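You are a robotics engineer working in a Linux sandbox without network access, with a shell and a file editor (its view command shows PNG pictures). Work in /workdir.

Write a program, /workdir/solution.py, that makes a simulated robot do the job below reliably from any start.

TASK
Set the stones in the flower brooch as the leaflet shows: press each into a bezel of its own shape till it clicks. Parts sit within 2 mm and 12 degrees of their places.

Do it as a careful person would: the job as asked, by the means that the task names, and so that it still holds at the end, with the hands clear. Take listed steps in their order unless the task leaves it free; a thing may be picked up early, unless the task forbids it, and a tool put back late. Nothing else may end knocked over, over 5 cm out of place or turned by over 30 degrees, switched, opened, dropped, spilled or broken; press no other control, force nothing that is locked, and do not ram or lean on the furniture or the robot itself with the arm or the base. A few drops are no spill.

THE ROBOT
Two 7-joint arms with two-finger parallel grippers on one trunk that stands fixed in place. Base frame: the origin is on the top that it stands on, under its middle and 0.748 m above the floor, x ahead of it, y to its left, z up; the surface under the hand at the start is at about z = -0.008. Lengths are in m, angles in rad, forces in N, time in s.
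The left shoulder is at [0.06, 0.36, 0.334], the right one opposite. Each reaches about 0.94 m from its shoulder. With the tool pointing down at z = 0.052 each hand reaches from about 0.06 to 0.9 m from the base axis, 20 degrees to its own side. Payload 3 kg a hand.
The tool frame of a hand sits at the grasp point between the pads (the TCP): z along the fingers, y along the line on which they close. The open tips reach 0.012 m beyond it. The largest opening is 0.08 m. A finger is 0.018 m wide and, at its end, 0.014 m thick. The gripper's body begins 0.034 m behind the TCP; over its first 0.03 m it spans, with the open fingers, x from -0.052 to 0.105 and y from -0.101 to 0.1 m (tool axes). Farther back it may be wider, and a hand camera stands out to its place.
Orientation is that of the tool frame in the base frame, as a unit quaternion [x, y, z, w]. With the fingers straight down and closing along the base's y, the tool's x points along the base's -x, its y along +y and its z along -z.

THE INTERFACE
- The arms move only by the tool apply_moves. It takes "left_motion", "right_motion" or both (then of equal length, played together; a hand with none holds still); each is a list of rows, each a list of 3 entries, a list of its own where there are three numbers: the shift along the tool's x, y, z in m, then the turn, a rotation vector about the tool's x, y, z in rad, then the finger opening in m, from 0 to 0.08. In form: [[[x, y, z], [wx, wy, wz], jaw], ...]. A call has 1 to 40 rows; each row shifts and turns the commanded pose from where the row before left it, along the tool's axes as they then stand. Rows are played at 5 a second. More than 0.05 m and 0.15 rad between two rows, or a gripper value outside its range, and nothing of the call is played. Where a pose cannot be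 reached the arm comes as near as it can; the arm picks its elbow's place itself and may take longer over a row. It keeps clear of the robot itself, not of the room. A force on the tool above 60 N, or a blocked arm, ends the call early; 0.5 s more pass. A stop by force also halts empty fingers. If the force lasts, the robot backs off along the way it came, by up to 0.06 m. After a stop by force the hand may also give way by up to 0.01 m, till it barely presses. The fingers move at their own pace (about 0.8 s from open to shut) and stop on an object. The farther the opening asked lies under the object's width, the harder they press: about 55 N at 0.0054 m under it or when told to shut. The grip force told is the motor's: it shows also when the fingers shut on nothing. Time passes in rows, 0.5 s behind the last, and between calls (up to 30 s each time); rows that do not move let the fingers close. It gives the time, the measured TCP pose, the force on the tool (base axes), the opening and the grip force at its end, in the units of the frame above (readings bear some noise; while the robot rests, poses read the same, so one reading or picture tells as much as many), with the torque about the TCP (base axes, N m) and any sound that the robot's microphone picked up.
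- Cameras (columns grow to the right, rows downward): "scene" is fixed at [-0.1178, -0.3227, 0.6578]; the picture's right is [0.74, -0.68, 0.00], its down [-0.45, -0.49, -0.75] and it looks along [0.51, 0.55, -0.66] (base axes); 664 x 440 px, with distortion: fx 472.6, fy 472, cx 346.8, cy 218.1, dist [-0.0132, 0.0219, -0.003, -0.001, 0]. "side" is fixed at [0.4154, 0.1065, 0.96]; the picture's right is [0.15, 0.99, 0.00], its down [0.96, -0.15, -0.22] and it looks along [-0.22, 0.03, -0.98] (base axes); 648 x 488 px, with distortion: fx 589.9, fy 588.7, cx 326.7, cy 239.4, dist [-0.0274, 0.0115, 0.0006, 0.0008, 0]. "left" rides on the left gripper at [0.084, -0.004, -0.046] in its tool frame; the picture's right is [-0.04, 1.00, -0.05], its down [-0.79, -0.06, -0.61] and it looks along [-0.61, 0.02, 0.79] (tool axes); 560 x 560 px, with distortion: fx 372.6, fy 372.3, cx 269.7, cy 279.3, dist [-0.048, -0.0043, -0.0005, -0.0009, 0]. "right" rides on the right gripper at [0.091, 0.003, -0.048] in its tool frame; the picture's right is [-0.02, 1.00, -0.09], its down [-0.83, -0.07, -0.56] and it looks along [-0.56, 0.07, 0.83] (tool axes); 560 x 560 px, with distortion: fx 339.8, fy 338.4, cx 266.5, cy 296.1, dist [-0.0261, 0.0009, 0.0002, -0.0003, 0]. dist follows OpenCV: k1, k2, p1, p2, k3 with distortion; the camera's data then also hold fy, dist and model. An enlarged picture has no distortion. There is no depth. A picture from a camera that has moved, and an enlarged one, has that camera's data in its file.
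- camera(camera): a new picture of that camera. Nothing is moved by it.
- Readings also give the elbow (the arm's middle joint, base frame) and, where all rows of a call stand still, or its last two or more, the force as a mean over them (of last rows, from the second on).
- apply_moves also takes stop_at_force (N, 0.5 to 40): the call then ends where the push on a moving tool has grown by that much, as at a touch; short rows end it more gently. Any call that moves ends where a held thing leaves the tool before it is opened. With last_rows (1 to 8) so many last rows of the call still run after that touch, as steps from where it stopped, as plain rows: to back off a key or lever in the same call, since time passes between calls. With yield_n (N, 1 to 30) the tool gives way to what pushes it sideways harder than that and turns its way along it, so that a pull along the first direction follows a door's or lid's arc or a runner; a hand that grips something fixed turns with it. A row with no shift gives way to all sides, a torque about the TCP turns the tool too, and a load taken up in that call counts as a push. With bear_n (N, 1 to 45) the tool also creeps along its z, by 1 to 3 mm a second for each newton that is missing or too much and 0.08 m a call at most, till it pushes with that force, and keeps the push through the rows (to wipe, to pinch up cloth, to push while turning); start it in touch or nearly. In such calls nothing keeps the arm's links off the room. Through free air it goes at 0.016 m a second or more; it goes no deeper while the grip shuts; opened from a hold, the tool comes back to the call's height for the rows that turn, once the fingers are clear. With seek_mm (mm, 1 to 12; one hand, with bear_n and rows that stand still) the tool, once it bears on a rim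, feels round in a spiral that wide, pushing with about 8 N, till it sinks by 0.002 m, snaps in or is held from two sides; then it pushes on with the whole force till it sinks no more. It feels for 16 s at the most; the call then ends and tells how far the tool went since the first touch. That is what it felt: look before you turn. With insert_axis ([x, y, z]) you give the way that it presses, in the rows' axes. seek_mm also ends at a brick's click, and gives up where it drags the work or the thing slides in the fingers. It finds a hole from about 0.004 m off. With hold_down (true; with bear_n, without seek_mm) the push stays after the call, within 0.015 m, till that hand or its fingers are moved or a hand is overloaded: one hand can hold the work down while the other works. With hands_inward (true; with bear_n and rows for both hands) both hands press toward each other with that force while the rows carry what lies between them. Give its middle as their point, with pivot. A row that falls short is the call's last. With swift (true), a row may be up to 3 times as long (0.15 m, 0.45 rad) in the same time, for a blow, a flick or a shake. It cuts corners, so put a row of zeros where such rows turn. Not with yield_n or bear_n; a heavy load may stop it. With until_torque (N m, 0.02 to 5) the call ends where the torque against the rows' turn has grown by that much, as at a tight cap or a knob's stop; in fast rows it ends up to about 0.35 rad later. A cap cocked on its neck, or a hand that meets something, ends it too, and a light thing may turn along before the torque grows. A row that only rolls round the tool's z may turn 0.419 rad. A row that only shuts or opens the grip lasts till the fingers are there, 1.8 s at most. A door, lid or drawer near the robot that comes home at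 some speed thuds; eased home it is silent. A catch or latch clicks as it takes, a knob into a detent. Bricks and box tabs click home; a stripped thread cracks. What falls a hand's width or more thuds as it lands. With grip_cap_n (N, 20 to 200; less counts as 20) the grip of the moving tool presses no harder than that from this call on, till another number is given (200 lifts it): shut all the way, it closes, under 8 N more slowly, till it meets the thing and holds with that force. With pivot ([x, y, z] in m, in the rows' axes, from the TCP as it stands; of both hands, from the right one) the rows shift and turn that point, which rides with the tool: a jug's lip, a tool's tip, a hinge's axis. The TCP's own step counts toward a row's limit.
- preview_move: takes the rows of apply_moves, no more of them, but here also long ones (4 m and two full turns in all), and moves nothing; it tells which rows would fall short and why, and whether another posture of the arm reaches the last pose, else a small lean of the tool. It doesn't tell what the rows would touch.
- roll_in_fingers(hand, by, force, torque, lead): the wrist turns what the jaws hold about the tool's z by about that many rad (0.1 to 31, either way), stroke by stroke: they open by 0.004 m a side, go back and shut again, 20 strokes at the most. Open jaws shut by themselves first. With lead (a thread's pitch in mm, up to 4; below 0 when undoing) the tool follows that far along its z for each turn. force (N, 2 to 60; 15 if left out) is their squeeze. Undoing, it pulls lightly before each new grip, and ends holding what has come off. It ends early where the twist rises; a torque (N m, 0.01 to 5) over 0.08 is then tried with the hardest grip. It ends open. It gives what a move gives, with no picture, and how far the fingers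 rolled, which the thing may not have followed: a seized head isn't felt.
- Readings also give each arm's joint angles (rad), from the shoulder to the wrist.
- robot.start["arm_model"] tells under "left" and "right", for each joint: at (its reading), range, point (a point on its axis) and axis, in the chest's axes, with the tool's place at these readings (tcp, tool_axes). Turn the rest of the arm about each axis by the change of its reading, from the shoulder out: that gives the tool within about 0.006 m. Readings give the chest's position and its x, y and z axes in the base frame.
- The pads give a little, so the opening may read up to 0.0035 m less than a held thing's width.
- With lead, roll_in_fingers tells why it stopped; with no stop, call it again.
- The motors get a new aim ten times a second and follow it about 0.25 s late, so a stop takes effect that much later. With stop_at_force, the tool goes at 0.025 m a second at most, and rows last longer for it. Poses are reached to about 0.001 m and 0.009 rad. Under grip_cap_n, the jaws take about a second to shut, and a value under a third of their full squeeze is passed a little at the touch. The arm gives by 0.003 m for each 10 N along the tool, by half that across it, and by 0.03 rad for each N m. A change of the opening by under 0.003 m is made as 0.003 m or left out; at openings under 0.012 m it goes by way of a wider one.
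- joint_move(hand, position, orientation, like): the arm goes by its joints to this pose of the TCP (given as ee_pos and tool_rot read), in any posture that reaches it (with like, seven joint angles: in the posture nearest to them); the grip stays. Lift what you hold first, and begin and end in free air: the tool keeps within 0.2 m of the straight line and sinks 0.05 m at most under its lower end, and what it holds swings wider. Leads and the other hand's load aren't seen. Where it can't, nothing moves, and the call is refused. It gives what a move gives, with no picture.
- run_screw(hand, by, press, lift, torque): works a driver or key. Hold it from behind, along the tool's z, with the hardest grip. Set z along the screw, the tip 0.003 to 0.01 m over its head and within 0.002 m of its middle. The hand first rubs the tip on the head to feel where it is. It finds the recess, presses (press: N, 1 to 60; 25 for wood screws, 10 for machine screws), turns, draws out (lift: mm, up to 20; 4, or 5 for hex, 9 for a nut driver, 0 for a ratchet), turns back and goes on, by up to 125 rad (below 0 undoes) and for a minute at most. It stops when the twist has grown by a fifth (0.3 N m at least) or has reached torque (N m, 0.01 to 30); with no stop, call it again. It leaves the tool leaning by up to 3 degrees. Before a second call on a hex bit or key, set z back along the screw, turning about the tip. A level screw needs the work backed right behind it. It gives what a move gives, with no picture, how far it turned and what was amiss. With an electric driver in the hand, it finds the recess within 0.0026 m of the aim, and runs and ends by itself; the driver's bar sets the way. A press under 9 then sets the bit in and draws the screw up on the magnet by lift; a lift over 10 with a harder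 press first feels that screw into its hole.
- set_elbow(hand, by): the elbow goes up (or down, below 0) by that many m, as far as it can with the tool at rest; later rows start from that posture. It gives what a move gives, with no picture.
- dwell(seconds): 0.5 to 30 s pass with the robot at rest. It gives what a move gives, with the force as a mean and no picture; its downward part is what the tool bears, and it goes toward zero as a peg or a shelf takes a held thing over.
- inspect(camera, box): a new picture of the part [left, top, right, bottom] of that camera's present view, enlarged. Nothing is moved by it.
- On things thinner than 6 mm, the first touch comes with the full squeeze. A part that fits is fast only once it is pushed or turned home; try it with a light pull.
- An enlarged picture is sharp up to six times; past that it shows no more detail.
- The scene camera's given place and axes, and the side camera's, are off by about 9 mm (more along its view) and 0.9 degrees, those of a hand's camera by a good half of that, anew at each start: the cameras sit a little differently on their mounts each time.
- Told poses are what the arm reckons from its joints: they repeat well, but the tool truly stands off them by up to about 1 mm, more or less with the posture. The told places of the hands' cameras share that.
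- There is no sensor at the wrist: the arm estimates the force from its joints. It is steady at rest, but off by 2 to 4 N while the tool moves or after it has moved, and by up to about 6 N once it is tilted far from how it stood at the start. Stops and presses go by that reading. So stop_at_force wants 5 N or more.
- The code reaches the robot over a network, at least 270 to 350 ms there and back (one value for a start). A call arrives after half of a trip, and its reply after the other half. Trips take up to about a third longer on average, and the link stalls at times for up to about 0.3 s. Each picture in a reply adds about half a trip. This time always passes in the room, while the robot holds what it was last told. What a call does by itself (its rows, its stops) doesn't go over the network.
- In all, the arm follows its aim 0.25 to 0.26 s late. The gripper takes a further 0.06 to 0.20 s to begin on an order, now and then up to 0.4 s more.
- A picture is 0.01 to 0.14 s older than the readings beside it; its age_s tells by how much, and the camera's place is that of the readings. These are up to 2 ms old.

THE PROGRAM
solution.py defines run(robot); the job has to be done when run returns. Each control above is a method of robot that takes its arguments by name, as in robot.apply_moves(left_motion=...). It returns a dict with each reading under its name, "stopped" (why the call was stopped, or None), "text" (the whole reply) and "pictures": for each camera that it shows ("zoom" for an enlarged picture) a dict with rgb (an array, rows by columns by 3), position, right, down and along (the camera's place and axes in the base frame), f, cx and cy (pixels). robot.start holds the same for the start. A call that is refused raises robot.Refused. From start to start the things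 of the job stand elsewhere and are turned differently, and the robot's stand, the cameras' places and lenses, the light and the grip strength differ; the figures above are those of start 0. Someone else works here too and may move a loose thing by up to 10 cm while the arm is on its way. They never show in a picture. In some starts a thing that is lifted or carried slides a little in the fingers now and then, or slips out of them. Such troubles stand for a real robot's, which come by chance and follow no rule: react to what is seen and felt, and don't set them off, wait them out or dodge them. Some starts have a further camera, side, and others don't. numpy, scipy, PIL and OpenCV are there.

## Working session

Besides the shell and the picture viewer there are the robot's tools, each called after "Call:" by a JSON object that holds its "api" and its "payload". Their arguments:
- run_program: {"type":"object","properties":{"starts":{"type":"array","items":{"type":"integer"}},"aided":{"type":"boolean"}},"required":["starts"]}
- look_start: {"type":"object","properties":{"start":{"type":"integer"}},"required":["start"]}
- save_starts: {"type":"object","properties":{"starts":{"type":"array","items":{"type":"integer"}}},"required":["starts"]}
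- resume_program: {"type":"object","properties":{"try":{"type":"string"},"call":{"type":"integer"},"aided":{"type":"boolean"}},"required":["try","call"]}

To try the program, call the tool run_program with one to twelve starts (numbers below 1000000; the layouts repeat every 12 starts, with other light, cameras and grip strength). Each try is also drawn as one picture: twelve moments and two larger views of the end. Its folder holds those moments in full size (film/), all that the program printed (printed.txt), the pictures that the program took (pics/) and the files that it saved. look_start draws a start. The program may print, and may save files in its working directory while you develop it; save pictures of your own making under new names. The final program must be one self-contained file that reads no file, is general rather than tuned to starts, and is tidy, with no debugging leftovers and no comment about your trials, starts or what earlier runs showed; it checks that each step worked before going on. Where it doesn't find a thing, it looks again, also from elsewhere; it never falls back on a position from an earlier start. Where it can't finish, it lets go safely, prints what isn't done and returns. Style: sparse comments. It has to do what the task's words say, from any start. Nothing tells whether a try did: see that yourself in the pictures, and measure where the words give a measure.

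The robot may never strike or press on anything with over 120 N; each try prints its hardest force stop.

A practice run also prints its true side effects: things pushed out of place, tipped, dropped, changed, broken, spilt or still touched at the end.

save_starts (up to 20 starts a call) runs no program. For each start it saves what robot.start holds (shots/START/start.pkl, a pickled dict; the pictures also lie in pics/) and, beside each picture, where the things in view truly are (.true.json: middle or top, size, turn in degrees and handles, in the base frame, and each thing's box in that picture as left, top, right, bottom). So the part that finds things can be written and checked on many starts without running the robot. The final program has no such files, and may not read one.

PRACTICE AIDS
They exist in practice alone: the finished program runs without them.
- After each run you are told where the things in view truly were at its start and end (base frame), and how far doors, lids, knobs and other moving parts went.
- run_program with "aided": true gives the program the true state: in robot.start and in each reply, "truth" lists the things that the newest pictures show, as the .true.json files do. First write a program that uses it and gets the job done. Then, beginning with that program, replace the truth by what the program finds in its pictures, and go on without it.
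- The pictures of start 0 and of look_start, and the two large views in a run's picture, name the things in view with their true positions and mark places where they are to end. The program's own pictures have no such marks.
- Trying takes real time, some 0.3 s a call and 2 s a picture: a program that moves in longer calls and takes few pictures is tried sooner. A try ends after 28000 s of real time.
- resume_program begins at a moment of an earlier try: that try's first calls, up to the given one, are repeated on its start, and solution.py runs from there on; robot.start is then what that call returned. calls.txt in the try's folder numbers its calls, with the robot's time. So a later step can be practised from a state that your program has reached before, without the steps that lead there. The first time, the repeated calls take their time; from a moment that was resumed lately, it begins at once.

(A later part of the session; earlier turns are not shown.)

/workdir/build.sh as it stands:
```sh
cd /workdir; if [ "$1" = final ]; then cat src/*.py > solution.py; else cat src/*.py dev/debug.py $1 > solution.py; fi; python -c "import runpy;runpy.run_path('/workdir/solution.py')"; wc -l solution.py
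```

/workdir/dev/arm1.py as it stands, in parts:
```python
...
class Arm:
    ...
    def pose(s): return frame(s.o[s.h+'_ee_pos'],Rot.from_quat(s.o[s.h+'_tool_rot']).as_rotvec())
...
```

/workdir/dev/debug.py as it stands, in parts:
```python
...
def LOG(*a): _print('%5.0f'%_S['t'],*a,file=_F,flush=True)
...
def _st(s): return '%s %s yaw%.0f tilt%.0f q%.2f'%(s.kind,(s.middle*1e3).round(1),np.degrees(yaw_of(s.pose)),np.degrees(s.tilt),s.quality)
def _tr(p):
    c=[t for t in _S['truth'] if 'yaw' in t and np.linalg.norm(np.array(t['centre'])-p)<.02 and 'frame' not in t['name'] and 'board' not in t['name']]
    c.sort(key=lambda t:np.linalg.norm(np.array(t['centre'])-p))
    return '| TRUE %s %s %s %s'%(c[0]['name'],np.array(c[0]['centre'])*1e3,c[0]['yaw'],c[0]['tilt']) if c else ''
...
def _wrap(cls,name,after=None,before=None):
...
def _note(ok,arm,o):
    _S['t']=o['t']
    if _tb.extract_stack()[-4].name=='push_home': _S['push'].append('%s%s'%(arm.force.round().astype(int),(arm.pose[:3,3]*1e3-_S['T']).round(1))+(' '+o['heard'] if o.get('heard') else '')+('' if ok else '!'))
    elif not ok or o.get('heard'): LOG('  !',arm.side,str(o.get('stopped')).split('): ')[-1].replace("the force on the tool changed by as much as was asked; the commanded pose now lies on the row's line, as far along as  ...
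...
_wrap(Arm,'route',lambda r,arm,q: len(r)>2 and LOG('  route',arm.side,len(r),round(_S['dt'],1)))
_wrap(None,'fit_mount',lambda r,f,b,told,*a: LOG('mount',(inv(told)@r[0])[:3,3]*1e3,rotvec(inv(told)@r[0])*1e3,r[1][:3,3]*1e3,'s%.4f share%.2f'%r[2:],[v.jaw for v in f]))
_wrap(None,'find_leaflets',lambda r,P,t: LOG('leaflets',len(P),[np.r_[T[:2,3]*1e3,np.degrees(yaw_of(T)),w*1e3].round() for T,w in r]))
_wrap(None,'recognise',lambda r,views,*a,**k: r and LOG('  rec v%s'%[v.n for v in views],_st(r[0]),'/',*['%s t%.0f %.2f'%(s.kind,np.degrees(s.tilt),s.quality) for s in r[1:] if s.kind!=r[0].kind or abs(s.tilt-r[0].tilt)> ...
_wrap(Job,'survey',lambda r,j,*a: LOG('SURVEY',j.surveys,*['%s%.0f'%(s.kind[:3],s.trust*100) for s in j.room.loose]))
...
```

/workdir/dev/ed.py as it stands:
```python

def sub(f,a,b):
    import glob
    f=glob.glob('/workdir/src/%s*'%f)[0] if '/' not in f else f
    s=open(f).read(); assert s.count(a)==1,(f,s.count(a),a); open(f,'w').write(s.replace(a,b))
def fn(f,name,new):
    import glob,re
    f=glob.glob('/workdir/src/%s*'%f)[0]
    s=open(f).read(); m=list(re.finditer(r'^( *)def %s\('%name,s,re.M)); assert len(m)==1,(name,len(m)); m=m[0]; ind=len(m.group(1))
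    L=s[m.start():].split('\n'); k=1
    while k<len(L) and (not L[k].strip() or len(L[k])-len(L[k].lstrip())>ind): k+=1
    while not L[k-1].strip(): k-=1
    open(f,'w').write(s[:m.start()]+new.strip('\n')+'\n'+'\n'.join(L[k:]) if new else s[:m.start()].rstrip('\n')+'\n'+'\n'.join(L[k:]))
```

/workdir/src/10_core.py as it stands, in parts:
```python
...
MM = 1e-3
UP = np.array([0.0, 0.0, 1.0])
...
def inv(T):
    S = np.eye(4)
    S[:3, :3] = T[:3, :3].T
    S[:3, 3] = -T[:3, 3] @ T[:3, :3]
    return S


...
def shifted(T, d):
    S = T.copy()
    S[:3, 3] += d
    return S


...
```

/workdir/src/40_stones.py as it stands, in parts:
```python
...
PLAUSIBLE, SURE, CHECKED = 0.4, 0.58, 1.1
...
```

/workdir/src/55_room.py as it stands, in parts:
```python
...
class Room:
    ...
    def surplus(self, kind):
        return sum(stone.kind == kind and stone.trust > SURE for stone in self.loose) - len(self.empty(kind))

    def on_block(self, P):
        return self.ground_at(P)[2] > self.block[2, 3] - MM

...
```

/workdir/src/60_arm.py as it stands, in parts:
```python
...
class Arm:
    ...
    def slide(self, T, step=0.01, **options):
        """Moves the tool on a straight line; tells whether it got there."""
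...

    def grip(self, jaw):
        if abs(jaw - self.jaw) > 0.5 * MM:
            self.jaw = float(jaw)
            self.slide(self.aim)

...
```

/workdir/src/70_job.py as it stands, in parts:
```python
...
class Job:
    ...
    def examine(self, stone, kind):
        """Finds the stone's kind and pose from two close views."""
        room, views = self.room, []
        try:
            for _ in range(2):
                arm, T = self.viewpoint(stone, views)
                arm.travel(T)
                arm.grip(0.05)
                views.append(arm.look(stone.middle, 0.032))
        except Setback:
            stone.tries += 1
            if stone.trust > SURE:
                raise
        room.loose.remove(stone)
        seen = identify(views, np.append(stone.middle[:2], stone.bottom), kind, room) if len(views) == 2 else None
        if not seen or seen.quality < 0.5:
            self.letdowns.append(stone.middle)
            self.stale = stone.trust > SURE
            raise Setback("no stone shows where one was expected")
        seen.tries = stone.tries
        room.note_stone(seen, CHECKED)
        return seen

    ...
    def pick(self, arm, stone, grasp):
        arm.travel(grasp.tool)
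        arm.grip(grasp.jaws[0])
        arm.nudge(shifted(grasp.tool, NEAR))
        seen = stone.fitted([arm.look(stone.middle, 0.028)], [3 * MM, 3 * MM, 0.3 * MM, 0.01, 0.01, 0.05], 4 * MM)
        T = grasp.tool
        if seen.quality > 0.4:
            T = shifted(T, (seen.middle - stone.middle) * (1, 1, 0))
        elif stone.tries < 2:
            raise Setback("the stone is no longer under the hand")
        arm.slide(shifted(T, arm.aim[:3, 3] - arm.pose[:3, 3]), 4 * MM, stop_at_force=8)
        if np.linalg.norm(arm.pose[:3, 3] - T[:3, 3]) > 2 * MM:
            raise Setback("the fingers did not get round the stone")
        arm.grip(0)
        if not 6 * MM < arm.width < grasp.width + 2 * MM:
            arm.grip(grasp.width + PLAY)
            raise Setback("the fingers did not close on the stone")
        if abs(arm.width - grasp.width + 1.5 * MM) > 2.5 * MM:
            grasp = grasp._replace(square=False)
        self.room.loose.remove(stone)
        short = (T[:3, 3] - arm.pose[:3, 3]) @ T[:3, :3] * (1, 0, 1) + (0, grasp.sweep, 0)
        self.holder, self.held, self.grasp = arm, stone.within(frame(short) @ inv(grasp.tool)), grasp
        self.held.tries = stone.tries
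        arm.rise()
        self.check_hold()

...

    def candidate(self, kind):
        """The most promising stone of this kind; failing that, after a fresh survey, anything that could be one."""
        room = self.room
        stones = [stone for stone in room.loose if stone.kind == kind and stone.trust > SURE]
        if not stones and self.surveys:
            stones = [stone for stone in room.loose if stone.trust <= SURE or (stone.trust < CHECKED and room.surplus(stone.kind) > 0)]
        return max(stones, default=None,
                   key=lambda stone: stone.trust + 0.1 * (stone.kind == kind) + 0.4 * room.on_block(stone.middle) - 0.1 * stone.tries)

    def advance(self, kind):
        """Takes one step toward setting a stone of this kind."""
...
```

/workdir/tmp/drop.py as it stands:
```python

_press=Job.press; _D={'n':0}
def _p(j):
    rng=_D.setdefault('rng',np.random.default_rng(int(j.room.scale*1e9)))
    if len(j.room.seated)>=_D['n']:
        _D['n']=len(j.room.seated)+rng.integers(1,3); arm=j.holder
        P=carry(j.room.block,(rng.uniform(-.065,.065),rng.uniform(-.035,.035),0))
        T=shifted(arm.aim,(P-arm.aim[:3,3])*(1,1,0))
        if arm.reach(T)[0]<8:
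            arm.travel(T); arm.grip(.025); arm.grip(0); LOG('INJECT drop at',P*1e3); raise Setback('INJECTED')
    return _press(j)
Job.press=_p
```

```bash
cd /workdir && for s in 36 38; do grep -h -B3 -A1 "no bezel" runs/021_start$s/log.txt | cut -c1-150; done; grep -h -B3 -A2 "no stone shows" runs/021_start38/log.txt | cut -c1-150; grep -h "rec v\[[0-9]*\] " runs/021_start38/log.txt | cut -c1-160 | sed 's/\/.*|/|/'; grep -h REFUSED runs/021_start37/log.txt | cut -c1-250
```

```text
  636 GRASP ('right', '[217.7  44.6  20.8] yaw11 lean-0 roll-0', 'w13.0', True, 'c0.0 sw0') cpu0.5
  646   fit pick v105 bud [217.6  45.1   9.5] yaw26 tilt0 q1.00 d(tool) [0.1 0.5 0.2] | TRUE pink bud stone [218.  45.   9.] 146.0 0
  652 PICKED w 0.0118 short [ 0.1  0.  -1. ] q [ 1.11  0.26  0.07  2.6  -0.07  0.28  1.06]
  652 PRINT bud: no bezel is in reach
  652 SETDOWN [360.9 -15.4  19.9] yaw-0 lean0 roll0 bud [360.8 -15.4   9.8] yaw15 tilt0 q0.00
  353 GRASP ('right', '[406.7 237.7  23.4] yaw158 lean-0 roll-0', 'w14.0', True, 'c0.0 sw0') cpu0.4
  361   fit pick v89 petal [404.5 239.   12.2] yaw159 tilt0 q0.98 d(tool) [ 0.9 -0.4 -0.1] | TRUE blue petal stone [403. 240.  12.] 159.0 0
  368 PICKED w 0.0124 short [-0.1  0.  -1.2] q [ 1.12  0.79 -0.09  1.61  0.09  0.74 -1.77]
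  368 PRINT petal: no bezel is in reach
  368 SETDOWN [276.3 -27.2  22.4] yaw160 lean0 roll0 petal [273.1 -26.   12.3] yaw160 tilt0 q0.00
   47 SURVEY 1 pet62 pet76 pet47 pet86 pet94 lea99 bud44 lea92 bud87 pet97 bud100 pet44
   90   rec v[48, 49] leaf [392.5 308.3   4. ] yaw45 tilt0 q0.25 / petal t0 0.22 petal t0 0.22 
   90   rec v[48, 49] pearl [392.5 307.1   5.9] yaw-122 tilt55 q0.23 / pearl t101 0.17 
   90 PRINT pearl: no stone shows where one was expected
  100   rec v[50, 51] petal [412.5 -58.4   7.2] yaw-151 tilt0 q0.20 / leaf t0 0.19 leaf t0 0.19 
  100   rec v[50, 51] pearl [414.1 -57.    7.4] yaw0 tilt58 q0.25 / pearl t126 0.19 
  100 PRINT pearl: no stone shows where one was expected
  112   rec v[52, 53] petal [229.   80.2  12.3] yaw5 tilt0 q0.99 / petal t180 0.94 leaf t0 0.39 | TRUE blue petal stone [230.  81.  12.] 5.0 0
  112 EXAMINED petal [229.   80.2  12.3] yaw5 tilt0 q0.99
   47   rec v[23] leaf [241.3 -69.9  13.5] yaw4 tilt100 q0.59 / petal t99 0.58 pearl t99 0.51 
   47   rec v[24] petal [213.8 289.9  14.6] yaw-89 tilt89 q0.61 / petal t0 0.35 bud t83 0.48 
   47   rec v[25] petal [ 416.1 -123.1    2.7] yaw-78 tilt97 q0.59 / pearl t116 0.53 bud t97 0.51 
   47   rec v[26] petal [330.1 388.4   0.2] yaw104 tilt0 q0.62 | TRUE brooch pearl [330. 387.   1.] 2.0 0
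   47   rec v[27] petal [404.1 238.5  12. ] yaw159 tilt0 q0.76 | TRUE blue petal stone [403. 240.  12.] 159.0 0
   47   rec v[28] petal [395.9 303.   13.7] yaw90 tilt100 q0.64 / leaf t100 0.61 bud t92 0.49 
   47   rec v[29] petal [154.2 269.8   7.1] yaw-83 tilt87 q0.41 / leaf t83 0.39 leaf t84 0.37 
   47   rec v[30] petal [ 244.5 -161.     2.7] yaw-80 tilt83 q0.51 / pearl t94 0.48 pearl t95 0.45 
   47   rec v[31] petal [172.3  33.6   0.1] yaw22 tilt0 q0.86 | TRUE blue petal stone [173.  34.   0.] 23.0 0
   47   rec v[32] petal [395.4  45.2  12. ] yaw41 tilt0 q0.94 | TRUE blue petal stone [396.  46.  12.] 40.0 0
   47   rec v[33] leaf [370.3 163.4  12.1] yaw11 tilt1 q0.99 | TRUE green leaf stone [370. 164.  12.] -169.0 0
   47   rec v[34] petal [153.7 436.5   6.2] yaw86 tilt94 q0.54 / petal t0 0.34 leaf t0 0.30 
   47   rec v[35] bud [415.4 -59.8  13.7] yaw-33 tilt101 q0.61 / petal t99 0.58 petal t96 0.47 
   47   rec v[36] leaf [ 79.2 102.3   0.1] yaw73 tilt1 q0.92 | TRUE green leaf stone [ 78. 103.   0.] -107.0 0
   47   rec v[37] leaf [228.7 469.8   1.7] yaw-84 tilt92 q0.53 / pearl t96 0.53 petal t90 0.50 
   47   rec v[38] bud [163.3 187.1   0.2] yaw-1 tilt0 q0.87 | TRUE pink bud stone [163. 188.   0.] -154.0 0
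   47   rec v[39] petal [365.9 250.1  12.1] yaw-140 tilt0 q0.97 | TRUE blue petal stone [365. 250.  12.] -140.0 0
   47   rec v[40] bud [ 65.7 208.3   0.2] yaw5 tilt0 q1.00 | TRUE pink bud stone [ 65. 209.   0.] 35.0 0
   47   rec v[41] petal [405.6 242.5   1.3] yaw159 tilt180 q0.68 | TRUE blue petal stone [403. 240.  12.] 159.0 0
   47   rec v[42] petal [230.8  79.9  12. ] yaw-1 tilt0 q0.44 | TRUE blue petal stone [230.  81.  12.] 5.0 0
   47   rec v[43] petal [ 65.6 271.6   7.1] yaw21 tilt92 q0.56 / petal t0 0.37 leaf t0 0.36 
   47   rec v[44] petal [408.2 -62.3   2.7] yaw-175 tilt97 q0.54 / leaf t0 0.36 leaf t0 0.30 
   47   rec v[45] petal [82.4 71.2  0.2] yaw96 tilt0 q0.25 / bud t90 0.31 pearl t116 0.30 
   47   rec v[46] petal [129.2 457.3   7.1] yaw89 tilt91 q0.57 / pearl t122 0.46 leaf t91 0.46 
   47   rec v[47] leaf [ 409.6 -122.5    0.2] yaw171 tilt0 q0.32 / petal t84 0.45 petal t85 0.41 
   47   REFUSED right [ 0.6  -0.12  0.15  1.97  0.47  1.58  0.57] [-0.8  -0.25 -0.07  2.09 -0.02  1.3   0.01] [ 1.05  0.69  0.22  1.71 -0.2   0.76 -0.21] [274. 277.  99.] it found no way there; nothing
   73   REFUSED right [ 0.91  0.72  0.38  1.71 -0.35  0.79 -0.11] [-0.8  -0.25 -0.07  2.09 -0.02  1.3   0.01] [ 0.67  1.01  0.8   1.46 -0.78  1.05 -1.04] [274. 315.  95.] it found no way there; nothing
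```

```bash
cd /workdir && grep -h PICKED runs/021*/log.txt runs/019*/log.txt | sed 's/.*short \[\(.*\)\] q.*/\1/' | awk '{print $3}' | sort -n | uniq -c | awk '{printf "%s:%s ",$2,$1}'; echo; grep -h PUSH runs/021*/log.txt runs/019*/log.txt | grep -o "\[[^]]*\]\[[^]]*\] snap" | sed 's/[][]/ /g' | awk '{print $3}' | sort -n | uniq -c | awk '{printf "%s:%s ",$2,$1}'; python dev/rv.py 021_start38 26 42 27 41
```

```text
-1.2:1 -1.:2 -0.8:1 -0.7:2 -0.6:8 -0.5:6 -0.4:12 -0.3:11 -0.2:16 -0.1:13 -0.:8 0.:7 0.1:15 0.2:13 0.3:9 0.4:7 0.5:9 0.6:4 0.7:6 0.8:1 0.9:4 1.1:1 2.1:1 
1:2 2:2 6:1 9:1 10:3 11:3 12:1 13:8 14:15 15:16 16:26 17:14 18:9 19:8 20:5 21:1 
```

View /workdir/tmp/a.png

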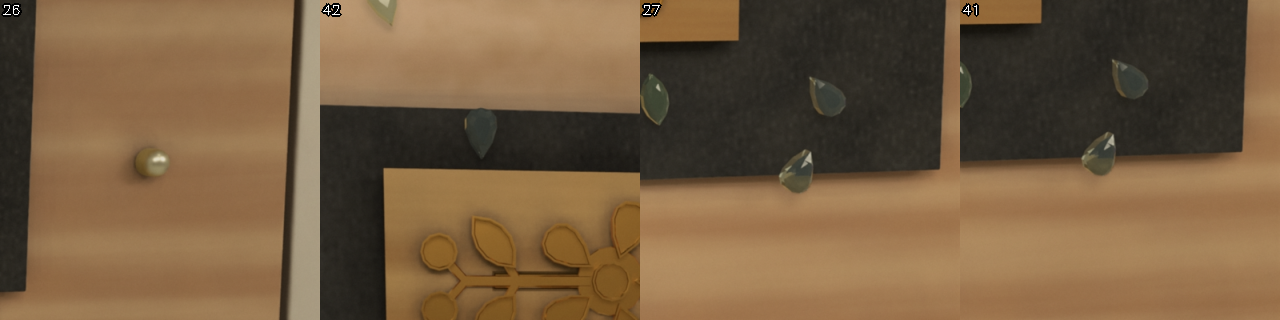

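```bash
cd /workdir && cat > tmp/e.py <<'EOF'
exec(open('dev/ed.py').read())
sub('60','''    def grip(self, jaw):''','''    def creep(self, T, force):
        """Slides slowly till the measured pose is at T; tells whether nothing was in the way."""
        for _ in range(2):
            astray = np.linalg.norm(self.pose[:3, 3] - T[:3, 3]) > 0.4 * MM
            if astray and not self.slide(shifted(T, self.aim[:3, 3] - self.pose[:3, 3]), 3 * MM, stop_at_force=force):
                return False
        return True

    def grip(self, jaw):''')
sub('70','''        for _ in range(2):
            astray = np.linalg.norm(arm.pose[:3, 3] - over[:3, 3]) > 0.4 * MM
            if astray and not arm.slide(shifted(over, arm.aim[:3, 3] - arm.pose[:3, 3]), 3 * MM, stop_at_force=10):
                return False
        arm.slide(shifted(arm.aim, -0.012 * UP), 0.8 * MM, stop_at_force=6 + attempt)
''','''        if arm.creep(over, 10):
            arm.slide(shifted(arm.aim, -0.012 * UP), 0.8 * MM, stop_at_force=6 + attempt)
''')
sub('70','''        arm.slide(shifted(T, arm.aim[:3, 3] - arm.pose[:3, 3]), 4 * MM, stop_at_force=8)
''','''        arm.creep(T, 8)
''')
fn('70','candidate','''
    def candidate(self, kind):
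        """The most promising stone of this kind; failing that, after a fresh survey, anything that could be one."""
        room = self.room
        stones = [stone for stone in room.loose if stone.kind == kind and stone.trust > SURE]
        if stones or not self.surveys:
            return max(stones, key=lambda stone: stone.trust + 0.4 * room.on_block(stone.middle) - 0.1 * stone.tries, default=None)
        stones = [stone for stone in room.loose if stone.trust <= SURE or (stone.trust < CHECKED and room.surplus(stone.kind) > 0)]
        return min(stones, key=lambda stone: abs(stone.trust - SURE) + 0.1 * (stone.tries + (stone.kind != kind)), default=None)
''')
sub('dev/debug.py',"if _tb.extract_stack()[-4].name=='push_home':","if 'push_home' in [f.name for f in _tb.extract_stack()]:")
EOF
python tmp/e.py; sh build.sh tmp/drop.py; grep -h PUSH runs/021*/log.txt runs/019*/log.txt | grep "\[ *-*[0-9]* *-*[0-9]* *[126]\]\[[^]]*\] snap" | cut -c1-250
```

```text
1737 solution.py
  186 PUSH True [-2  0 -2][ 0.5 -0.   5.3] [-2  1 -1][-0.7 -0.1  5.2] [-1  1 -2][-0.4  0.7  1.4]! [1 1 6][-0.4  0.2  0.2] snap [ 1  1 -3][-0.4  0.1  0.2]
  189 PUSH True [0 1 1][0.6 0.2 5.3] [0 1 1][0.5 0.2 5.4] [0 0 2][-0.   0.6  0.7] snap! [0 0 1][-0.   0.6  0.7]
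  274 PUSH True [0 0 1][0.3 0.3 5.2] [0 0 1][-0.3 -0.4  4.9] [0 0 2][-0.2  0.1  1.2] snap! [1 3 0][-0.6 -0.   1.4]
  531 PUSH True [-1  0  2][-0.4  0.8  5.2] [-2  0  1][ 0.3 -0.1  5.2] [-1  1  1][0.1 0.2 0.8] snap! [-1  0  1][0.1 0.2 0.8]
  627 PUSH True [0 0 0][0.1 0.5 5.9] [0 0 1][-0.1 -0.9  4.4] [1 1 1][ 0.5  0.1 -0.1] snap! [1 1 0][0.6 0.1 0.1]
```

Call:
{"api": "run_program", "payload": {"starts": [11,4,9,3], "aided": true}}

```text
start 11: the program crashed; ended at 13 s after 9 calls; force stops 0; side effects: none; picture: runs/022_start11/film.png
truly, at the start (base frame, m): blue petal stone middle [0.303, -0.044, 0.015], turned -75.0 degrees; blue petal stone middle [0.07, 0.053, 0.002], turned -15.0 degrees; blue petal stone middle [0.367, -0.06, 0.015], turned 85.0 degrees; blue petal stone middle [0.284, 0.241, 0.015], turned 29.0 degrees; blue petal stone middle [0.111, 0.194, 0.002], turned -90.0 degrees; green leaf stone middle [0.229, -0.11, 0.015], turned 178.0 degrees; green leaf stone middle [0.338, 0.11, 0.015], turned 50.0 degrees; pink bud stone middle [0.345, 0.083, 0.015], turned 87.0 degrees; pink bud stone middle [0.218, 0.222, 0.015], turned -105.0 degrees; brooch pearl middle [0.305, 0.319, 0.004], turned -160.0 degrees; pink tiara crystal middle [0.405, -0.166, 0.012], turned -32.0 degrees; green tiara crystal middle [0.42, -0.211, 0.012], turned -52.0 degrees; leaflet middle [0.682, -0.258, 0.129], turned -77.0 degrees; leaflet middle [0.525, 0.229, 0.129], turned -87.0 degrees; round tiara pearl middle [0.378, -0.226, 0.013], turned -72.0 degrees; round tiara pearl middle [0.323, -0.196, 0.013], turned -72.0 degrees
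truly, at the end (base frame, m): blue petal stone middle [0.303, -0.044, 0.015], turned -75.0 degrees; blue petal stone middle [0.07, 0.053, 0.002], turned -15.0 degrees; blue petal stone middle [0.367, -0.06, 0.015], turned 85.0 degrees; blue petal stone middle [0.284, 0.241, 0.015], turned 29.0 degrees; blue petal stone middle [0.111, 0.194, 0.002], turned -90.0 degrees; green leaf stone middle [0.229, -0.11, 0.015], turned 178.0 degrees; green leaf stone middle [0.338, 0.11, 0.015], turned 50.0 degrees; pink bud stone middle [0.345, 0.083, 0.015], turned 87.0 degrees; pink bud stone middle [0.218, 0.222, 0.015], turned -105.0 degrees; brooch pearl middle [0.305, 0.319, 0.004], turned -160.0 degrees; leaflet middle [0.682, -0.258, 0.129], turned -77.0 degrees; purple cloth middle [0.292, 0.721, 0.019], its own corners [[0.28, 0.73, -0.003], [0.276, 0.62, 0.008], [0.261, 0.67, 0.052], [0.337, 0.849, -0.003]], 26% lying open; green tiara crystal middle [0.42, -0.211, 0.012], turned -52.0 degrees; round tiara pearl middle [0.378, -0.226, 0.013], turned -72.0 degrees; pink tiara crystal middle [0.405, -0.166, 0.012], turned -32.0 degrees; green tiara crystal middle [0.332, -0.24, 0.012], turned -32.0 degrees
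('not set: pearl, petal, petal, petal, petal, petal, leaf, leaf, bud, bud',) prints 1 views 3 cpu 1
Traceback (most recent call last):
  File "solution.py", line 1723, in run
    try: _run(_R(robot))
         ~~~~^^^^^^^^^^^
  File "solution.py", line 1653, in run
    job.work()
    ~~~~~~~~^^
  File "solution.py", line 1629, in work
    self.advance(kind)
    ~~~~~~~~~~~~^^^^^^
  File "solution.py", line 1600, in advance
    return self.prepare()
           ~~~~~~~~~~~~^^
  File "solution.py", line 1674, in g
    t=_tm.process_time(); r=f(*a,**k); _S['dt']=_tm.process_time()-t
                            ~^^^^^^^^
  File "solution.py", line 1262, in prepare
    arm.mount, share = mount_from_fingers(fingers, arm.told)
                       ~~~~~~~~~~~~~~~~~~^^^^^^^^^^^^^^^^^^^
  File "solution.py", line 576, in mount_from_fingers
    mount, _, _, share = best_fit((fit_mount(views, [], told, start=told @ frame(shift)) for shift in shifts), 0.75)
                         ~~~~~~~~^^^^^^^^^^^^^^^^^^^^^^^^^^^^^^^^^^^^^^^^^^^^^^^^^^^^^^^^^^^^^^^^^^^^^^^^^^^^^^^^^^^
  File "solution.py", line 332, in best_fit
    for fit in fits:
               ^^^^
  File "solution.py", line 576, in <genexpr>
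    mount, _, _, share = best_fit((fit_mount(views, [], told, start=told @ frame(shift)) for shift in shifts), 0.75)
                                   ~~~~~~~~~^^^^^^^^^^^^^^^^^^^^^^^^^^^^^^^^^^^^^^^^^^^^
  File "solution.py", line 1675, in g
    if after: after(r,*a,**k)
              ~~~~~^^^^^^^^^^
TypeError: <lambda>() got an unexpected keyword argument 'start'

start 4: the program crashed; ended at 12 s after 9 calls; force stops 0; side effects: none; picture: runs/022_start4/film.png
truly, at the start (base frame, m): blue petal stone middle [0.186, 0.172, -0.003], turned -63.0 degrees; blue petal stone middle [0.431, 0.159, 0.01], turned 98.0 degrees; blue petal stone middle [0.491, -0.101, -0.003], turned -33.0 degrees; blue petal stone middle [0.164, 0.009, -0.003], turned 55.0 degrees; blue petal stone middle [0.411, -0.039, 0.01], turned 114.0 degrees; green leaf stone middle [0.475, 0.161, -0.003], turned -113.0 degrees; green leaf stone middle [0.189, 0.093, -0.003], turned -68.0 degrees; pink bud stone middle [0.452, 0.023, -0.003], turned -115.0 degrees; pink bud stone middle [0.425, 0.117, 0.01], turned 26.0 degrees; brooch pearl middle [0.421, 0.248, 0.011], turned -137.0 degrees; leaflet middle [0.606, 0.185, 0.121], turned -96.0 degrees; leaflet middle [0.599, -0.361, 0.121], turned -95.0 degrees; pink tiara crystal middle [0.369, -0.158, 0.008], turned -62.0 degrees; green tiara crystal middle [0.359, -0.207, 0.008], turned -82.0 degrees; round tiara pearl middle [0.314, -0.198, 0.01], turned -102.0 degrees; round tiara pearl middle [0.28, -0.144, 0.01], turned -102.0 degrees
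truly, at the end (base frame, m): blue petal stone middle [0.186, 0.172, -0.003], turned -63.0 degrees; blue petal stone middle [0.431, 0.159, 0.01], turned 98.0 degrees; blue petal stone middle [0.491, -0.101, -0.003], turned -33.0 degrees; blue petal stone middle [0.164, 0.009, -0.003], turned 55.0 degrees; blue petal stone middle [0.411, -0.039, 0.01], turned 114.0 degrees; green leaf stone middle [0.475, 0.161, -0.003], turned -113.0 degrees; green leaf stone middle [0.189, 0.093, -0.003], turned -68.0 degrees; pink bud stone middle [0.452, 0.023, -0.003], turned -115.0 degrees; pink bud stone middle [0.425, 0.117, 0.01], turned 26.0 degrees; brooch pearl middle [0.421, 0.248, 0.011], turned -137.0 degrees; leaflet middle [0.599, -0.361, 0.121], turned -95.0 degrees; green tiara crystal middle [0.359, -0.207, 0.008], turned -82.0 degrees; pink tiara crystal middle [0.369, -0.158, 0.008], turned -62.0 degrees
('not set: pearl, petal, petal, petal, petal, petal, leaf, leaf, bud, bud',) prints 1 views 3 cpu 1
Traceback (most recent call last):
  File "solution.py", line 1723, in run
    try: _run(_R(robot))
         ~~~~^^^^^^^^^^^
  File "solution.py", line 1653, in run
    job.work()
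    ~~~~~~~~^^
  File "solution.py", line 1629, in work
    self.advance(kind)
    ~~~~~~~~~~~~^^^^^^
  File "solution.py", line 1600, in advance
    return self.prepare()
           ~~~~~~~~~~~~^^
  File "solution.py", line 1674, in g
    t=_tm.process_time(); r=f(*a,**k); _S['dt']=_tm.process_time()-t
                            ~^^^^^^^^
  File "solution.py", line 1262, in prepare
    arm.mount, share = mount_from_fingers(fingers, arm.told)
                       ~~~~~~~~~~~~~~~~~~^^^^^^^^^^^^^^^^^^^
  File "solution.py", line 576, in mount_from_fingers
    mount, _, _, share = best_fit((fit_mount(views, [], told, start=told @ frame(shift)) for shift in shifts), 0.75)
                         ~~~~~~~~^^^^^^^^^^^^^^^^^^^^^^^^^^^^^^^^^^^^^^^^^^^^^^^^^^^^^^^^^^^^^^^^^^^^^^^^^^^^^^^^^^^
  File "solution.py", line 332, in best_fit
    for fit in fits:
               ^^^^
  File "solution.py", line 576, in <genexpr>
    mount, _, _, share = best_fit((fit_mount(views, [], told, start=told @ frame(shift)) for shift in shifts), 0.75)
                                   ~~~~~~~~~^^^^^^^^^^^^^^^^^^^^^^^^^^^^^^^^^^^^^^^^^^^^
  File "solution.py", line 1675, in g
    if after: after(r,*a,**k)
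              ~~~~~^^^^^^^^^^
TypeError: <lambda>() got an unexpected keyword argument 'start'

start 9: the program crashed; ended at 11 s after 9 calls; force stops 0; side effects: none; picture: runs/022_start9/film.png
truly, at the start (base frame, m): blue petal stone middle [0.379, 0.054, 0.014], turned 122.0 degrees; blue petal stone middle [0.49, 0.163, 0.001], turned 46.0 degrees; blue petal stone middle [0.466, 0.067, 0.001], turned 26.0 degrees; blue petal stone middle [0.424, 0.008, 0.014], turned 76.0 degrees; blue petal stone middle [0.328, 0.209, 0.014], turned 9.0 degrees; green leaf stone middle [0.484, 0.12, 0.001], turned 136.0 degrees; green leaf stone middle [0.193, 0.255, 0.001], turned 17.0 degrees; pink bud stone middle [0.393, 0.0, 0.014], turned 41.0 degrees; pink bud stone middle [0.397, 0.148, 0.014], turned 22.0 degrees; brooch pearl middle [0.458, 0.259, 0.016], turned 168.0 degrees; leaflet middle [0.622, 0.094, 0.131], turned -99.0 degrees; pink tiara crystal middle [0.368, -0.157, 0.012], turned -58.0 degrees; brooch frame middle [0.319, 0.105, 0.023], turned -98.0 degrees; green tiara crystal middle [0.362, -0.204, 0.012], turned -78.0 degrees; black project board middle [0.34, 0.104, 0.01], turned -98.0 degrees; round tiara pearl middle [0.283, -0.15, 0.013], turned -98.0 degrees
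truly, at the end (base frame, m): blue petal stone middle [0.379, 0.054, 0.014], turned 122.0 degrees; blue petal stone middle [0.49, 0.163, 0.001], turned 46.0 degrees; blue petal stone middle [0.466, 0.067, 0.001], turned 26.0 degrees; blue petal stone middle [0.424, 0.008, 0.014], turned 76.0 degrees; blue petal stone middle [0.328, 0.209, 0.014], turned 9.0 degrees; green leaf stone middle [0.484, 0.12, 0.001], turned 136.0 degrees; green leaf stone middle [0.193, 0.255, 0.001], turned 17.0 degrees; pink bud stone middle [0.393, 0.0, 0.014], turned 41.0 degrees; pink bud stone middle [0.397, 0.148, 0.014], turned 22.0 degrees; brooch pearl middle [0.458, 0.259, 0.016], turned 168.0 degrees; leaflet middle [0.575, -0.367, 0.131], turned -91.0 degrees; green tiara crystal middle [0.362, -0.204, 0.012], turned -78.0 degrees; pink tiara crystal middle [0.368, -0.157, 0.012], turned -58.0 degrees; round tiara pearl middle [0.319, -0.199, 0.013], turned -98.0 degrees
('not set: pearl, petal, petal, petal, petal, petal, leaf, leaf, bud, bud',) prints 1 views 3 cpu 1
Traceback (most recent call last):
  File "solution.py", line 1723, in run
    try: _run(_R(robot))
         ~~~~^^^^^^^^^^^
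  File "solution.py", line 1653, in run
    job.work()
    ~~~~~~~~^^
  File "solution.py", line 1629, in work
    self.advance(kind)
    ~~~~~~~~~~~~^^^^^^
  File "solution.py", line 1600, in advance
    return self.prepare()
           ~~~~~~~~~~~~^^
  File "solution.py", line 1674, in g
    t=_tm.process_time(); r=f(*a,**k); _S['dt']=_tm.process_time()-t
                            ~^^^^^^^^
  File "solution.py", line 1262, in prepare
    arm.mount, share = mount_from_fingers(fingers, arm.told)
                       ~~~~~~~~~~~~~~~~~~^^^^^^^^^^^^^^^^^^^
  File "solution.py", line 576, in mount_from_fingers
    mount, _, _, share = best_fit((fit_mount(views, [], told, start=told @ frame(shift)) for shift in shifts), 0.75)
                         ~~~~~~~~^^^^^^^^^^^^^^^^^^^^^^^^^^^^^^^^^^^^^^^^^^^^^^^^^^^^^^^^^^^^^^^^^^^^^^^^^^^^^^^^^^^
  File "solution.py", line 332, in best_fit
    for fit in fits:
               ^^^^
  File "solution.py", line 576, in <genexpr>
    mount, _, _, share = best_fit((fit_mount(views, [], told, start=told @ frame(shift)) for shift in shifts), 0.75)
                                   ~~~~~~~~~^^^^^^^^^^^^^^^^^^^^^^^^^^^^^^^^^^^^^^^^^^^^
  File "solution.py", line 1675, in g
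    if after: after(r,*a,**k)
              ~~~~~^^^^^^^^^^
TypeError: <lambda>() got an unexpected keyword argument 'start'

start 3: the program crashed; ended at 14 s after 9 calls; force stops 0; side effects: none; picture: runs/022_start3/film.png
truly, at the start (base frame, m): blue petal stone middle [0.208, -0.054, 0.015], turned -48.0 degrees; blue petal stone middle [0.206, 0.219, 0.002], turned -53.0 degrees; blue petal stone middle [0.423, 0.212, 0.015], turned -19.0 degrees; blue petal stone middle [0.295, -0.075, 0.015], turned -161.0 degrees; blue petal stone middle [0.115, 0.099, 0.002], turned 146.0 degrees; green leaf stone middle [0.342, -0.092, 0.015], turned 109.0 degrees; green leaf stone middle [0.086, 0.146, 0.002], turned 140.0 degrees; pink bud stone middle [0.397, 0.229, 0.015], turned 141.0 degrees; pink bud stone middle [0.437, 0.057, 0.002], turned -27.0 degrees; brooch pearl middle [0.2, 0.139, 0.004], turned -48.0 degrees; leaflet middle [0.572, 0.078, 0.132], turned -93.0 degrees; leaflet middle [0.603, -0.365, 0.132], turned -94.0 degrees; purple cloth middle [0.519, 0.686, 0.02], its own corners [[0.511, 0.697, -0.003], [0.474, 0.594, 0.009], [0.474, 0.646, 0.053], [0.6, 0.794, -0.003]], 26% lying open; pink tiara crystal middle [0.387, -0.185, 0.013], turned -54.0 degrees
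truly, at the end (base frame, m): blue petal stone middle [0.208, -0.054, 0.015], turned -48.0 degrees; blue petal stone middle [0.206, 0.219, 0.002], turned -53.0 degrees; blue petal stone middle [0.423, 0.212, 0.015], turned -19.0 degrees; blue petal stone middle [0.295, -0.075, 0.015], turned -161.0 degrees; blue petal stone middle [0.115, 0.099, 0.002], turned 146.0 degrees; green leaf stone middle [0.342, -0.092, 0.015], turned 109.0 degrees; green leaf stone middle [0.086, 0.146, 0.002], turned 140.0 degrees; pink bud stone middle [0.397, 0.229, 0.015], turned 141.0 degrees; pink bud stone middle [0.437, 0.057, 0.002], turned -27.0 degrees; brooch pearl middle [0.2, 0.139, 0.004], turned -48.0 degrees; leaflet middle [0.603, -0.365, 0.132], turned -94.0 degrees; green tiara crystal middle [0.384, -0.232, 0.013], turned -74.0 degrees; pink tiara crystal middle [0.387, -0.185, 0.013], turned -54.0 degrees; purple cloth middle [0.519, 0.686, 0.02], its own corners [[0.511, 0.697, -0.003], [0.474, 0.594, 0.009], [0.474, 0.646, 0.053], [0.6, 0.794, -0.003]], 26% lying open; round tiara pearl middle [0.34, -0.23, 0.014], turned -94.0 degrees
('not set: pearl, petal, petal, petal, petal, petal, leaf, leaf, bud, bud',) prints 1 views 3 cpu 1
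Traceback (most recent call last):
  File "solution.py", line 1723, in run
    try: _run(_R(robot))
         ~~~~^^^^^^^^^^^
  File "solution.py", line 1653, in run
    job.work()
    ~~~~~~~~^^
  File "solution.py", line 1629, in work
    self.advance(kind)
    ~~~~~~~~~~~~^^^^^^
  File "solution.py", line 1600, in advance
    return self.prepare()
           ~~~~~~~~~~~~^^
  File "solution.py", line 1674, in g
    t=_tm.process_time(); r=f(*a,**k); _S['dt']=_tm.process_time()-t
                            ~^^^^^^^^
  File "solution.py", line 1262, in prepare
    arm.mount, share = mount_from_fingers(fingers, arm.told)
                       ~~~~~~~~~~~~~~~~~~^^^^^^^^^^^^^^^^^^^
  File "solution.py", line 576, in mount_from_fingers
    mount, _, _, share = best_fit((fit_mount(views, [], told, start=told @ frame(shift)) for shift in shifts), 0.75)
                         ~~~~~~~~^^^^^^^^^^^^^^^^^^^^^^^^^^^^^^^^^^^^^^^^^^^^^^^^^^^^^^^^^^^^^^^^^^^^^^^^^^^^^^^^^^^
  File "solution.py", line 332, in best_fit
    for fit in fits:
               ^^^^
  File "solution.py", line 576, in <genexpr>
    mount, _, _, share = best_fit((fit_mount(views, [], told, start=told @ frame(shift)) for shift in shifts), 0.75)
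                                   ~~~~~~~~~^^^^^^^^^^^^^^^^^^^^^^^^^^^^^^^^^^^^^^^^^^^^
  File "solution.py", line 1675, in g
    if after: after(r,*a,**k)
              ~~~~~^^^^^^^^^^
TypeError: <lambda>() got an unexpected keyword argument 'start'
```

```bash
cd /workdir && python - <<'EOF'
exec(open('dev/ed.py').read())
sub('dev/debug.py',"lambda r,f,b,told,*a: LOG('mount'","lambda r,f,b,told,*a,**k: b and LOG('mount'")
sub('dev/debug.py',"_wrap(None,'find_leaflets'","_wrap(None,'mount_from_fingers',lambda r,v,told: LOG('mount0',(inv(told)@r[0])[:3,3]*1e3,'share%.2f'%r[1]))\n_wrap(None,'palest_spot',lambda r,*a: LOG('  pale %.3f'%r[0],(r[1]*1e3).round(),_tr(r[1])))\n_wrap(None,'identify',lambda r,v,*a: LOG('  ident v%d'%v[0].n,r and _st(r),r and _tr(r.middle)))\n_wrap(None,'find_leaflets'")
sub('dev/debug.py',"lambda r,views,*a,**k: r and LOG('  rec","lambda r,views,*a,**k: r and len(views)==1 and LOG('  rec")
sub('dev/debug.py',"        if after: after(r,*a,**k)\n","        try:\n            if after: after(r,*a,**k)\n        except Exception as e: LOG('LOGERR',name,e)\n")
EOF
cat dev/lg; sh build.sh tmp/drop.py
```

```text
#!/bin/sh
# lg run from to
grep -v ' rec v\[[0-9]*\] \|mount\|leaflets\|  block\|  route\|SURVEY' /workdir/runs/$1/log.txt | sed 's/REFUSED \([a-z]*\) .*\(\[[^[]*\]\) it.*/REFUSED \1 \2/; s/ q \[.*//; s/blue petal stone\|green leaf stone\|pink bud stone\|brooch pearl//' | tr -s ' ' | sed -n "${2:-1},${3:-\$}p" | cut -c1-170
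1742 solution.py
```

Call:
{"api": "run_program", "payload": {"starts": [11,4,9,3], "aided": true}}

```text
start 11: the program ran to its end; ended at 1636 s after 1021 calls; force stops 1, the hardest at 60 N; side effects: none; picture: runs/023_start11/film.png
truly, at the start (base frame, m): blue petal stone middle [0.303, -0.044, 0.015], turned -75.0 degrees; blue petal stone middle [0.07, 0.053, 0.002], turned -15.0 degrees; blue petal stone middle [0.367, -0.06, 0.015], turned 85.0 degrees; blue petal stone middle [0.284, 0.241, 0.015], turned 29.0 degrees; blue petal stone middle [0.111, 0.194, 0.002], turned -90.0 degrees; green leaf stone middle [0.229, -0.11, 0.015], turned 178.0 degrees; green leaf stone middle [0.338, 0.11, 0.015], turned 50.0 degrees; pink bud stone middle [0.345, 0.083, 0.015], turned 87.0 degrees; pink bud stone middle [0.218, 0.222, 0.015], turned -105.0 degrees; brooch pearl middle [0.305, 0.319, 0.004], turned -160.0 degrees; pink tiara crystal middle [0.405, -0.166, 0.012], turned -32.0 degrees; green tiara crystal middle [0.42, -0.211, 0.012], turned -52.0 degrees; leaflet middle [0.682, -0.258, 0.129], turned -77.0 degrees; leaflet middle [0.525, 0.229, 0.129], turned -87.0 degrees; round tiara pearl middle [0.378, -0.226, 0.013], turned -72.0 degrees; round tiara pearl middle [0.323, -0.196, 0.013], turned -72.0 degrees
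truly, at the end (base frame, m): blue petal stone middle [0.23, 0.083, 0.032], turned 67.0 degrees; blue petal stone middle [0.264, 0.122, 0.032], turned -149.0 degrees; blue petal stone middle [0.261, 0.09, 0.032], turned 139.0 degrees; blue petal stone middle [0.213, 0.11, 0.032], turned -4.0 degrees; blue petal stone middle [0.234, 0.135, 0.032], turned -77.0 degrees; green leaf stone middle [0.273, 0.055, 0.032], turned 153.0 degrees; green leaf stone middle [0.236, 0.046, 0.032], turned -126.0 degrees; pink bud stone middle [0.247, 0.021, 0.032], turned 14.0 degrees; pink bud stone middle [0.274, 0.027, 0.032], turned -77.0 degrees; brooch pearl middle [0.24, 0.108, 0.034], turned 19.0 degrees; leaflet middle [0.682, -0.258, 0.129], turned -77.0 degrees; purple cloth middle [0.292, 0.721, 0.019], its own corners [[0.28, 0.73, -0.003], [0.276, 0.62, 0.008], [0.261, 0.67, 0.052], [0.337, 0.849, -0.003]], 26% lying open; green tiara crystal middle [0.42, -0.211, 0.012], turned -52.0 degrees; round tiara pearl middle [0.378, -0.226, 0.013], turned -72.0 degrees; pink tiara crystal middle [0.405, -0.166, 0.012], turned -32.0 degrees; green tiara crystal middle [0.332, -0.24, 0.012], turned -32.0 degrees
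('all stones are set',) prints 20 views 394 cpu 357

start 4: the program ran to its end; ended at 2206 s after 747 calls; force stops 0; side effects: none; picture: runs/023_start4/film.png
truly, at the start (base frame, m): blue petal stone middle [0.186, 0.172, -0.003], turned -63.0 degrees; blue petal stone middle [0.431, 0.159, 0.01], turned 98.0 degrees; blue petal stone middle [0.491, -0.101, -0.003], turned -33.0 degrees; blue petal stone middle [0.164, 0.009, -0.003], turned 55.0 degrees; blue petal stone middle [0.411, -0.039, 0.01], turned 114.0 degrees; green leaf stone middle [0.475, 0.161, -0.003], turned -113.0 degrees; green leaf stone middle [0.189, 0.093, -0.003], turned -68.0 degrees; pink bud stone middle [0.452, 0.023, -0.003], turned -115.0 degrees; pink bud stone middle [0.425, 0.117, 0.01], turned 26.0 degrees; brooch pearl middle [0.421, 0.248, 0.011], turned -137.0 degrees; leaflet middle [0.606, 0.185, 0.121], turned -96.0 degrees; leaflet middle [0.599, -0.361, 0.121], turned -95.0 degrees; pink tiara crystal middle [0.369, -0.158, 0.008], turned -62.0 degrees; green tiara crystal middle [0.359, -0.207, 0.008], turned -82.0 degrees; round tiara pearl middle [0.314, -0.198, 0.01], turned -102.0 degrees; round tiara pearl middle [0.28, -0.144, 0.01], turned -102.0 degrees
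truly, at the end (base frame, m): blue petal stone middle [0.321, 0.176, 0.026], turned -98.0 degrees; blue petal stone middle [0.347, 0.173, 0.024], turned 164.0 degrees; blue petal stone middle [0.294, 0.161, 0.026], turned -25.0 degrees; blue petal stone middle [0.331, 0.127, 0.026], turned 118.0 degrees; blue petal stone middle [0.344, 0.155, 0.026], turned -170.0 degrees; green leaf stone middle [0.475, 0.161, -0.003], turned -113.0 degrees; green leaf stone middle [0.189, 0.093, -0.003], turned -68.0 degrees; pink bud stone middle [0.452, 0.023, -0.003], turned -115.0 degrees; pink bud stone middle [0.425, 0.117, 0.01], turned 26.0 degrees; brooch pearl middle [0.318, 0.15, 0.028], turned -111.0 degrees; leaflet middle [0.599, -0.361, 0.121], turned -95.0 degrees; green tiara crystal middle [0.359, -0.207, 0.008], turned -82.0 degrees; pink tiara crystal middle [0.369, -0.158, 0.008], turned -62.0 degrees
('not set: petal, leaf, leaf, bud, bud',) prints 46 views 329 cpu 1305

start 9: the program ran to its end; ended at 2676 s after 1723 calls; force stops 0; side effects: none; picture: runs/023_start9/film.png
truly, at the start (base frame, m): blue petal stone middle [0.379, 0.054, 0.014], turned 122.0 degrees; blue petal stone middle [0.49, 0.163, 0.001], turned 46.0 degrees; blue petal stone middle [0.466, 0.067, 0.001], turned 26.0 degrees; blue petal stone middle [0.424, 0.008, 0.014], turned 76.0 degrees; blue petal stone middle [0.328, 0.209, 0.014], turned 9.0 degrees; green leaf stone middle [0.484, 0.12, 0.001], turned 136.0 degrees; green leaf stone middle [0.193, 0.255, 0.001], turned 17.0 degrees; pink bud stone middle [0.393, 0.0, 0.014], turned 41.0 degrees; pink bud stone middle [0.397, 0.148, 0.014], turned 22.0 degrees; brooch pearl middle [0.458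, 0.259, 0.016], turned 168.0 degrees; leaflet middle [0.622, 0.094, 0.131], turned -99.0 degrees; pink tiara crystal middle [0.368, -0.157, 0.012], turned -58.0 degrees; brooch frame middle [0.319, 0.105, 0.023], turned -98.0 degrees; green tiara crystal middle [0.362, -0.204, 0.012], turned -78.0 degrees; black project board middle [0.34, 0.104, 0.01], turned -98.0 degrees; round tiara pearl middle [0.283, -0.15, 0.013], turned -98.0 degrees
truly, at the end (base frame, m): blue petal stone middle [0.348, 0.136, 0.031], turned -170.0 degrees; blue petal stone middle [0.325, 0.158, 0.031], turned -97.0 degrees; blue petal stone middle [0.298, 0.143, 0.031], turned -25.0 degrees; blue petal stone middle [0.303, 0.112, 0.031], turned 47.0 degrees; blue petal stone middle [0.334, 0.108, 0.031], turned 119.0 degrees; green leaf stone middle [0.333, 0.072, 0.031], turned 132.0 degrees; green leaf stone middle [0.296, 0.076, 0.031], turned 32.0 degrees; pink bud stone middle [0.325, 0.09, 0.029], turned 108.0 degrees; pink bud stone middle [0.298, 0.05, 0.031], turned -7.0 degrees; brooch pearl middle [0.322, 0.131, 0.032], turned 67.0 degrees; leaflet middle [0.575, -0.367, 0.131], turned -91.0 degrees; green tiara crystal middle [0.362, -0.204, 0.012], turned -78.0 degrees; pink tiara crystal middle [0.368, -0.157, 0.012], turned -58.0 degrees; round tiara pearl middle [0.319, -0.199, 0.013], turned -98.0 degrees
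('not set: bud',) prints 46 views 962 cpu 792

start 3: the program ran to its end; ended at 2966 s after 1841 calls; force stops 0; side effects: none; picture: runs/023_start3/film.png
truly, at the start (base frame, m): blue petal stone middle [0.208, -0.054, 0.015], turned -48.0 degrees; blue petal stone middle [0.206, 0.219, 0.002], turned -53.0 degrees; blue petal stone middle [0.423, 0.212, 0.015], turned -19.0 degrees; blue petal stone middle [0.295, -0.075, 0.015], turned -161.0 degrees; blue petal stone middle [0.115, 0.099, 0.002], turned 146.0 degrees; green leaf stone middle [0.342, -0.092, 0.015], turned 109.0 degrees; green leaf stone middle [0.086, 0.146, 0.002], turned 140.0 degrees; pink bud stone middle [0.397, 0.229, 0.015], turned 141.0 degrees; pink bud stone middle [0.437, 0.057, 0.002], turned -27.0 degrees; brooch pearl middle [0.2, 0.139, 0.004], turned -48.0 degrees; leaflet middle [0.572, 0.078, 0.132], turned -93.0 degrees; leaflet middle [0.603, -0.365, 0.132], turned -94.0 degrees; purple cloth middle [0.519, 0.686, 0.02], its own corners [[0.511, 0.697, -0.003], [0.474, 0.594, 0.009], [0.474, 0.646, 0.053], [0.6, 0.794, -0.003]], 26% lying open; pink tiara crystal middle [0.387, -0.185, 0.013], turned -54.0 degrees
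truly, at the end (base frame, m): blue petal stone middle [0.274, 0.084, 0.032], turned 50.0 degrees; blue petal stone middle [0.268, 0.114, 0.032], turned -23.0 degrees; blue petal stone middle [0.294, 0.13, 0.032], turned -95.0 degrees; blue petal stone middle [0.305, 0.081, 0.032], turned 120.0 degrees; blue petal stone middle [0.317, 0.11, 0.032], turned -168.0 degrees; green leaf stone middle [0.304, 0.045, 0.032], turned 134.0 degrees; green leaf stone middle [0.268, 0.049, 0.032], turned -145.0 degrees; pink bud stone middle [0.297, 0.02, 0.032], turned 174.0 degrees; pink bud stone middle [0.294, 0.035, 0.029], turned 131.0 degrees; brooch pearl middle [0.292, 0.104, 0.033], turned 174.0 degrees; leaflet middle [0.603, -0.365, 0.132], turned -94.0 degrees; green tiara crystal middle [0.384, -0.232, 0.013], turned -74.0 degrees; pink tiara crystal middle [0.387, -0.185, 0.013], turned -54.0 degrees; purple cloth middle [0.519, 0.686, 0.02], its own corners [[0.511, 0.697, -0.003], [0.474, 0.594, 0.009], [0.474, 0.646, 0.053], [0.6, 0.794, -0.003]], 26% lying open; round tiara pearl middle [0.34, -0.23, 0.014], turned -94.0 degrees
('not set: bud',) prints 46 views 1128 cpu 1000
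```

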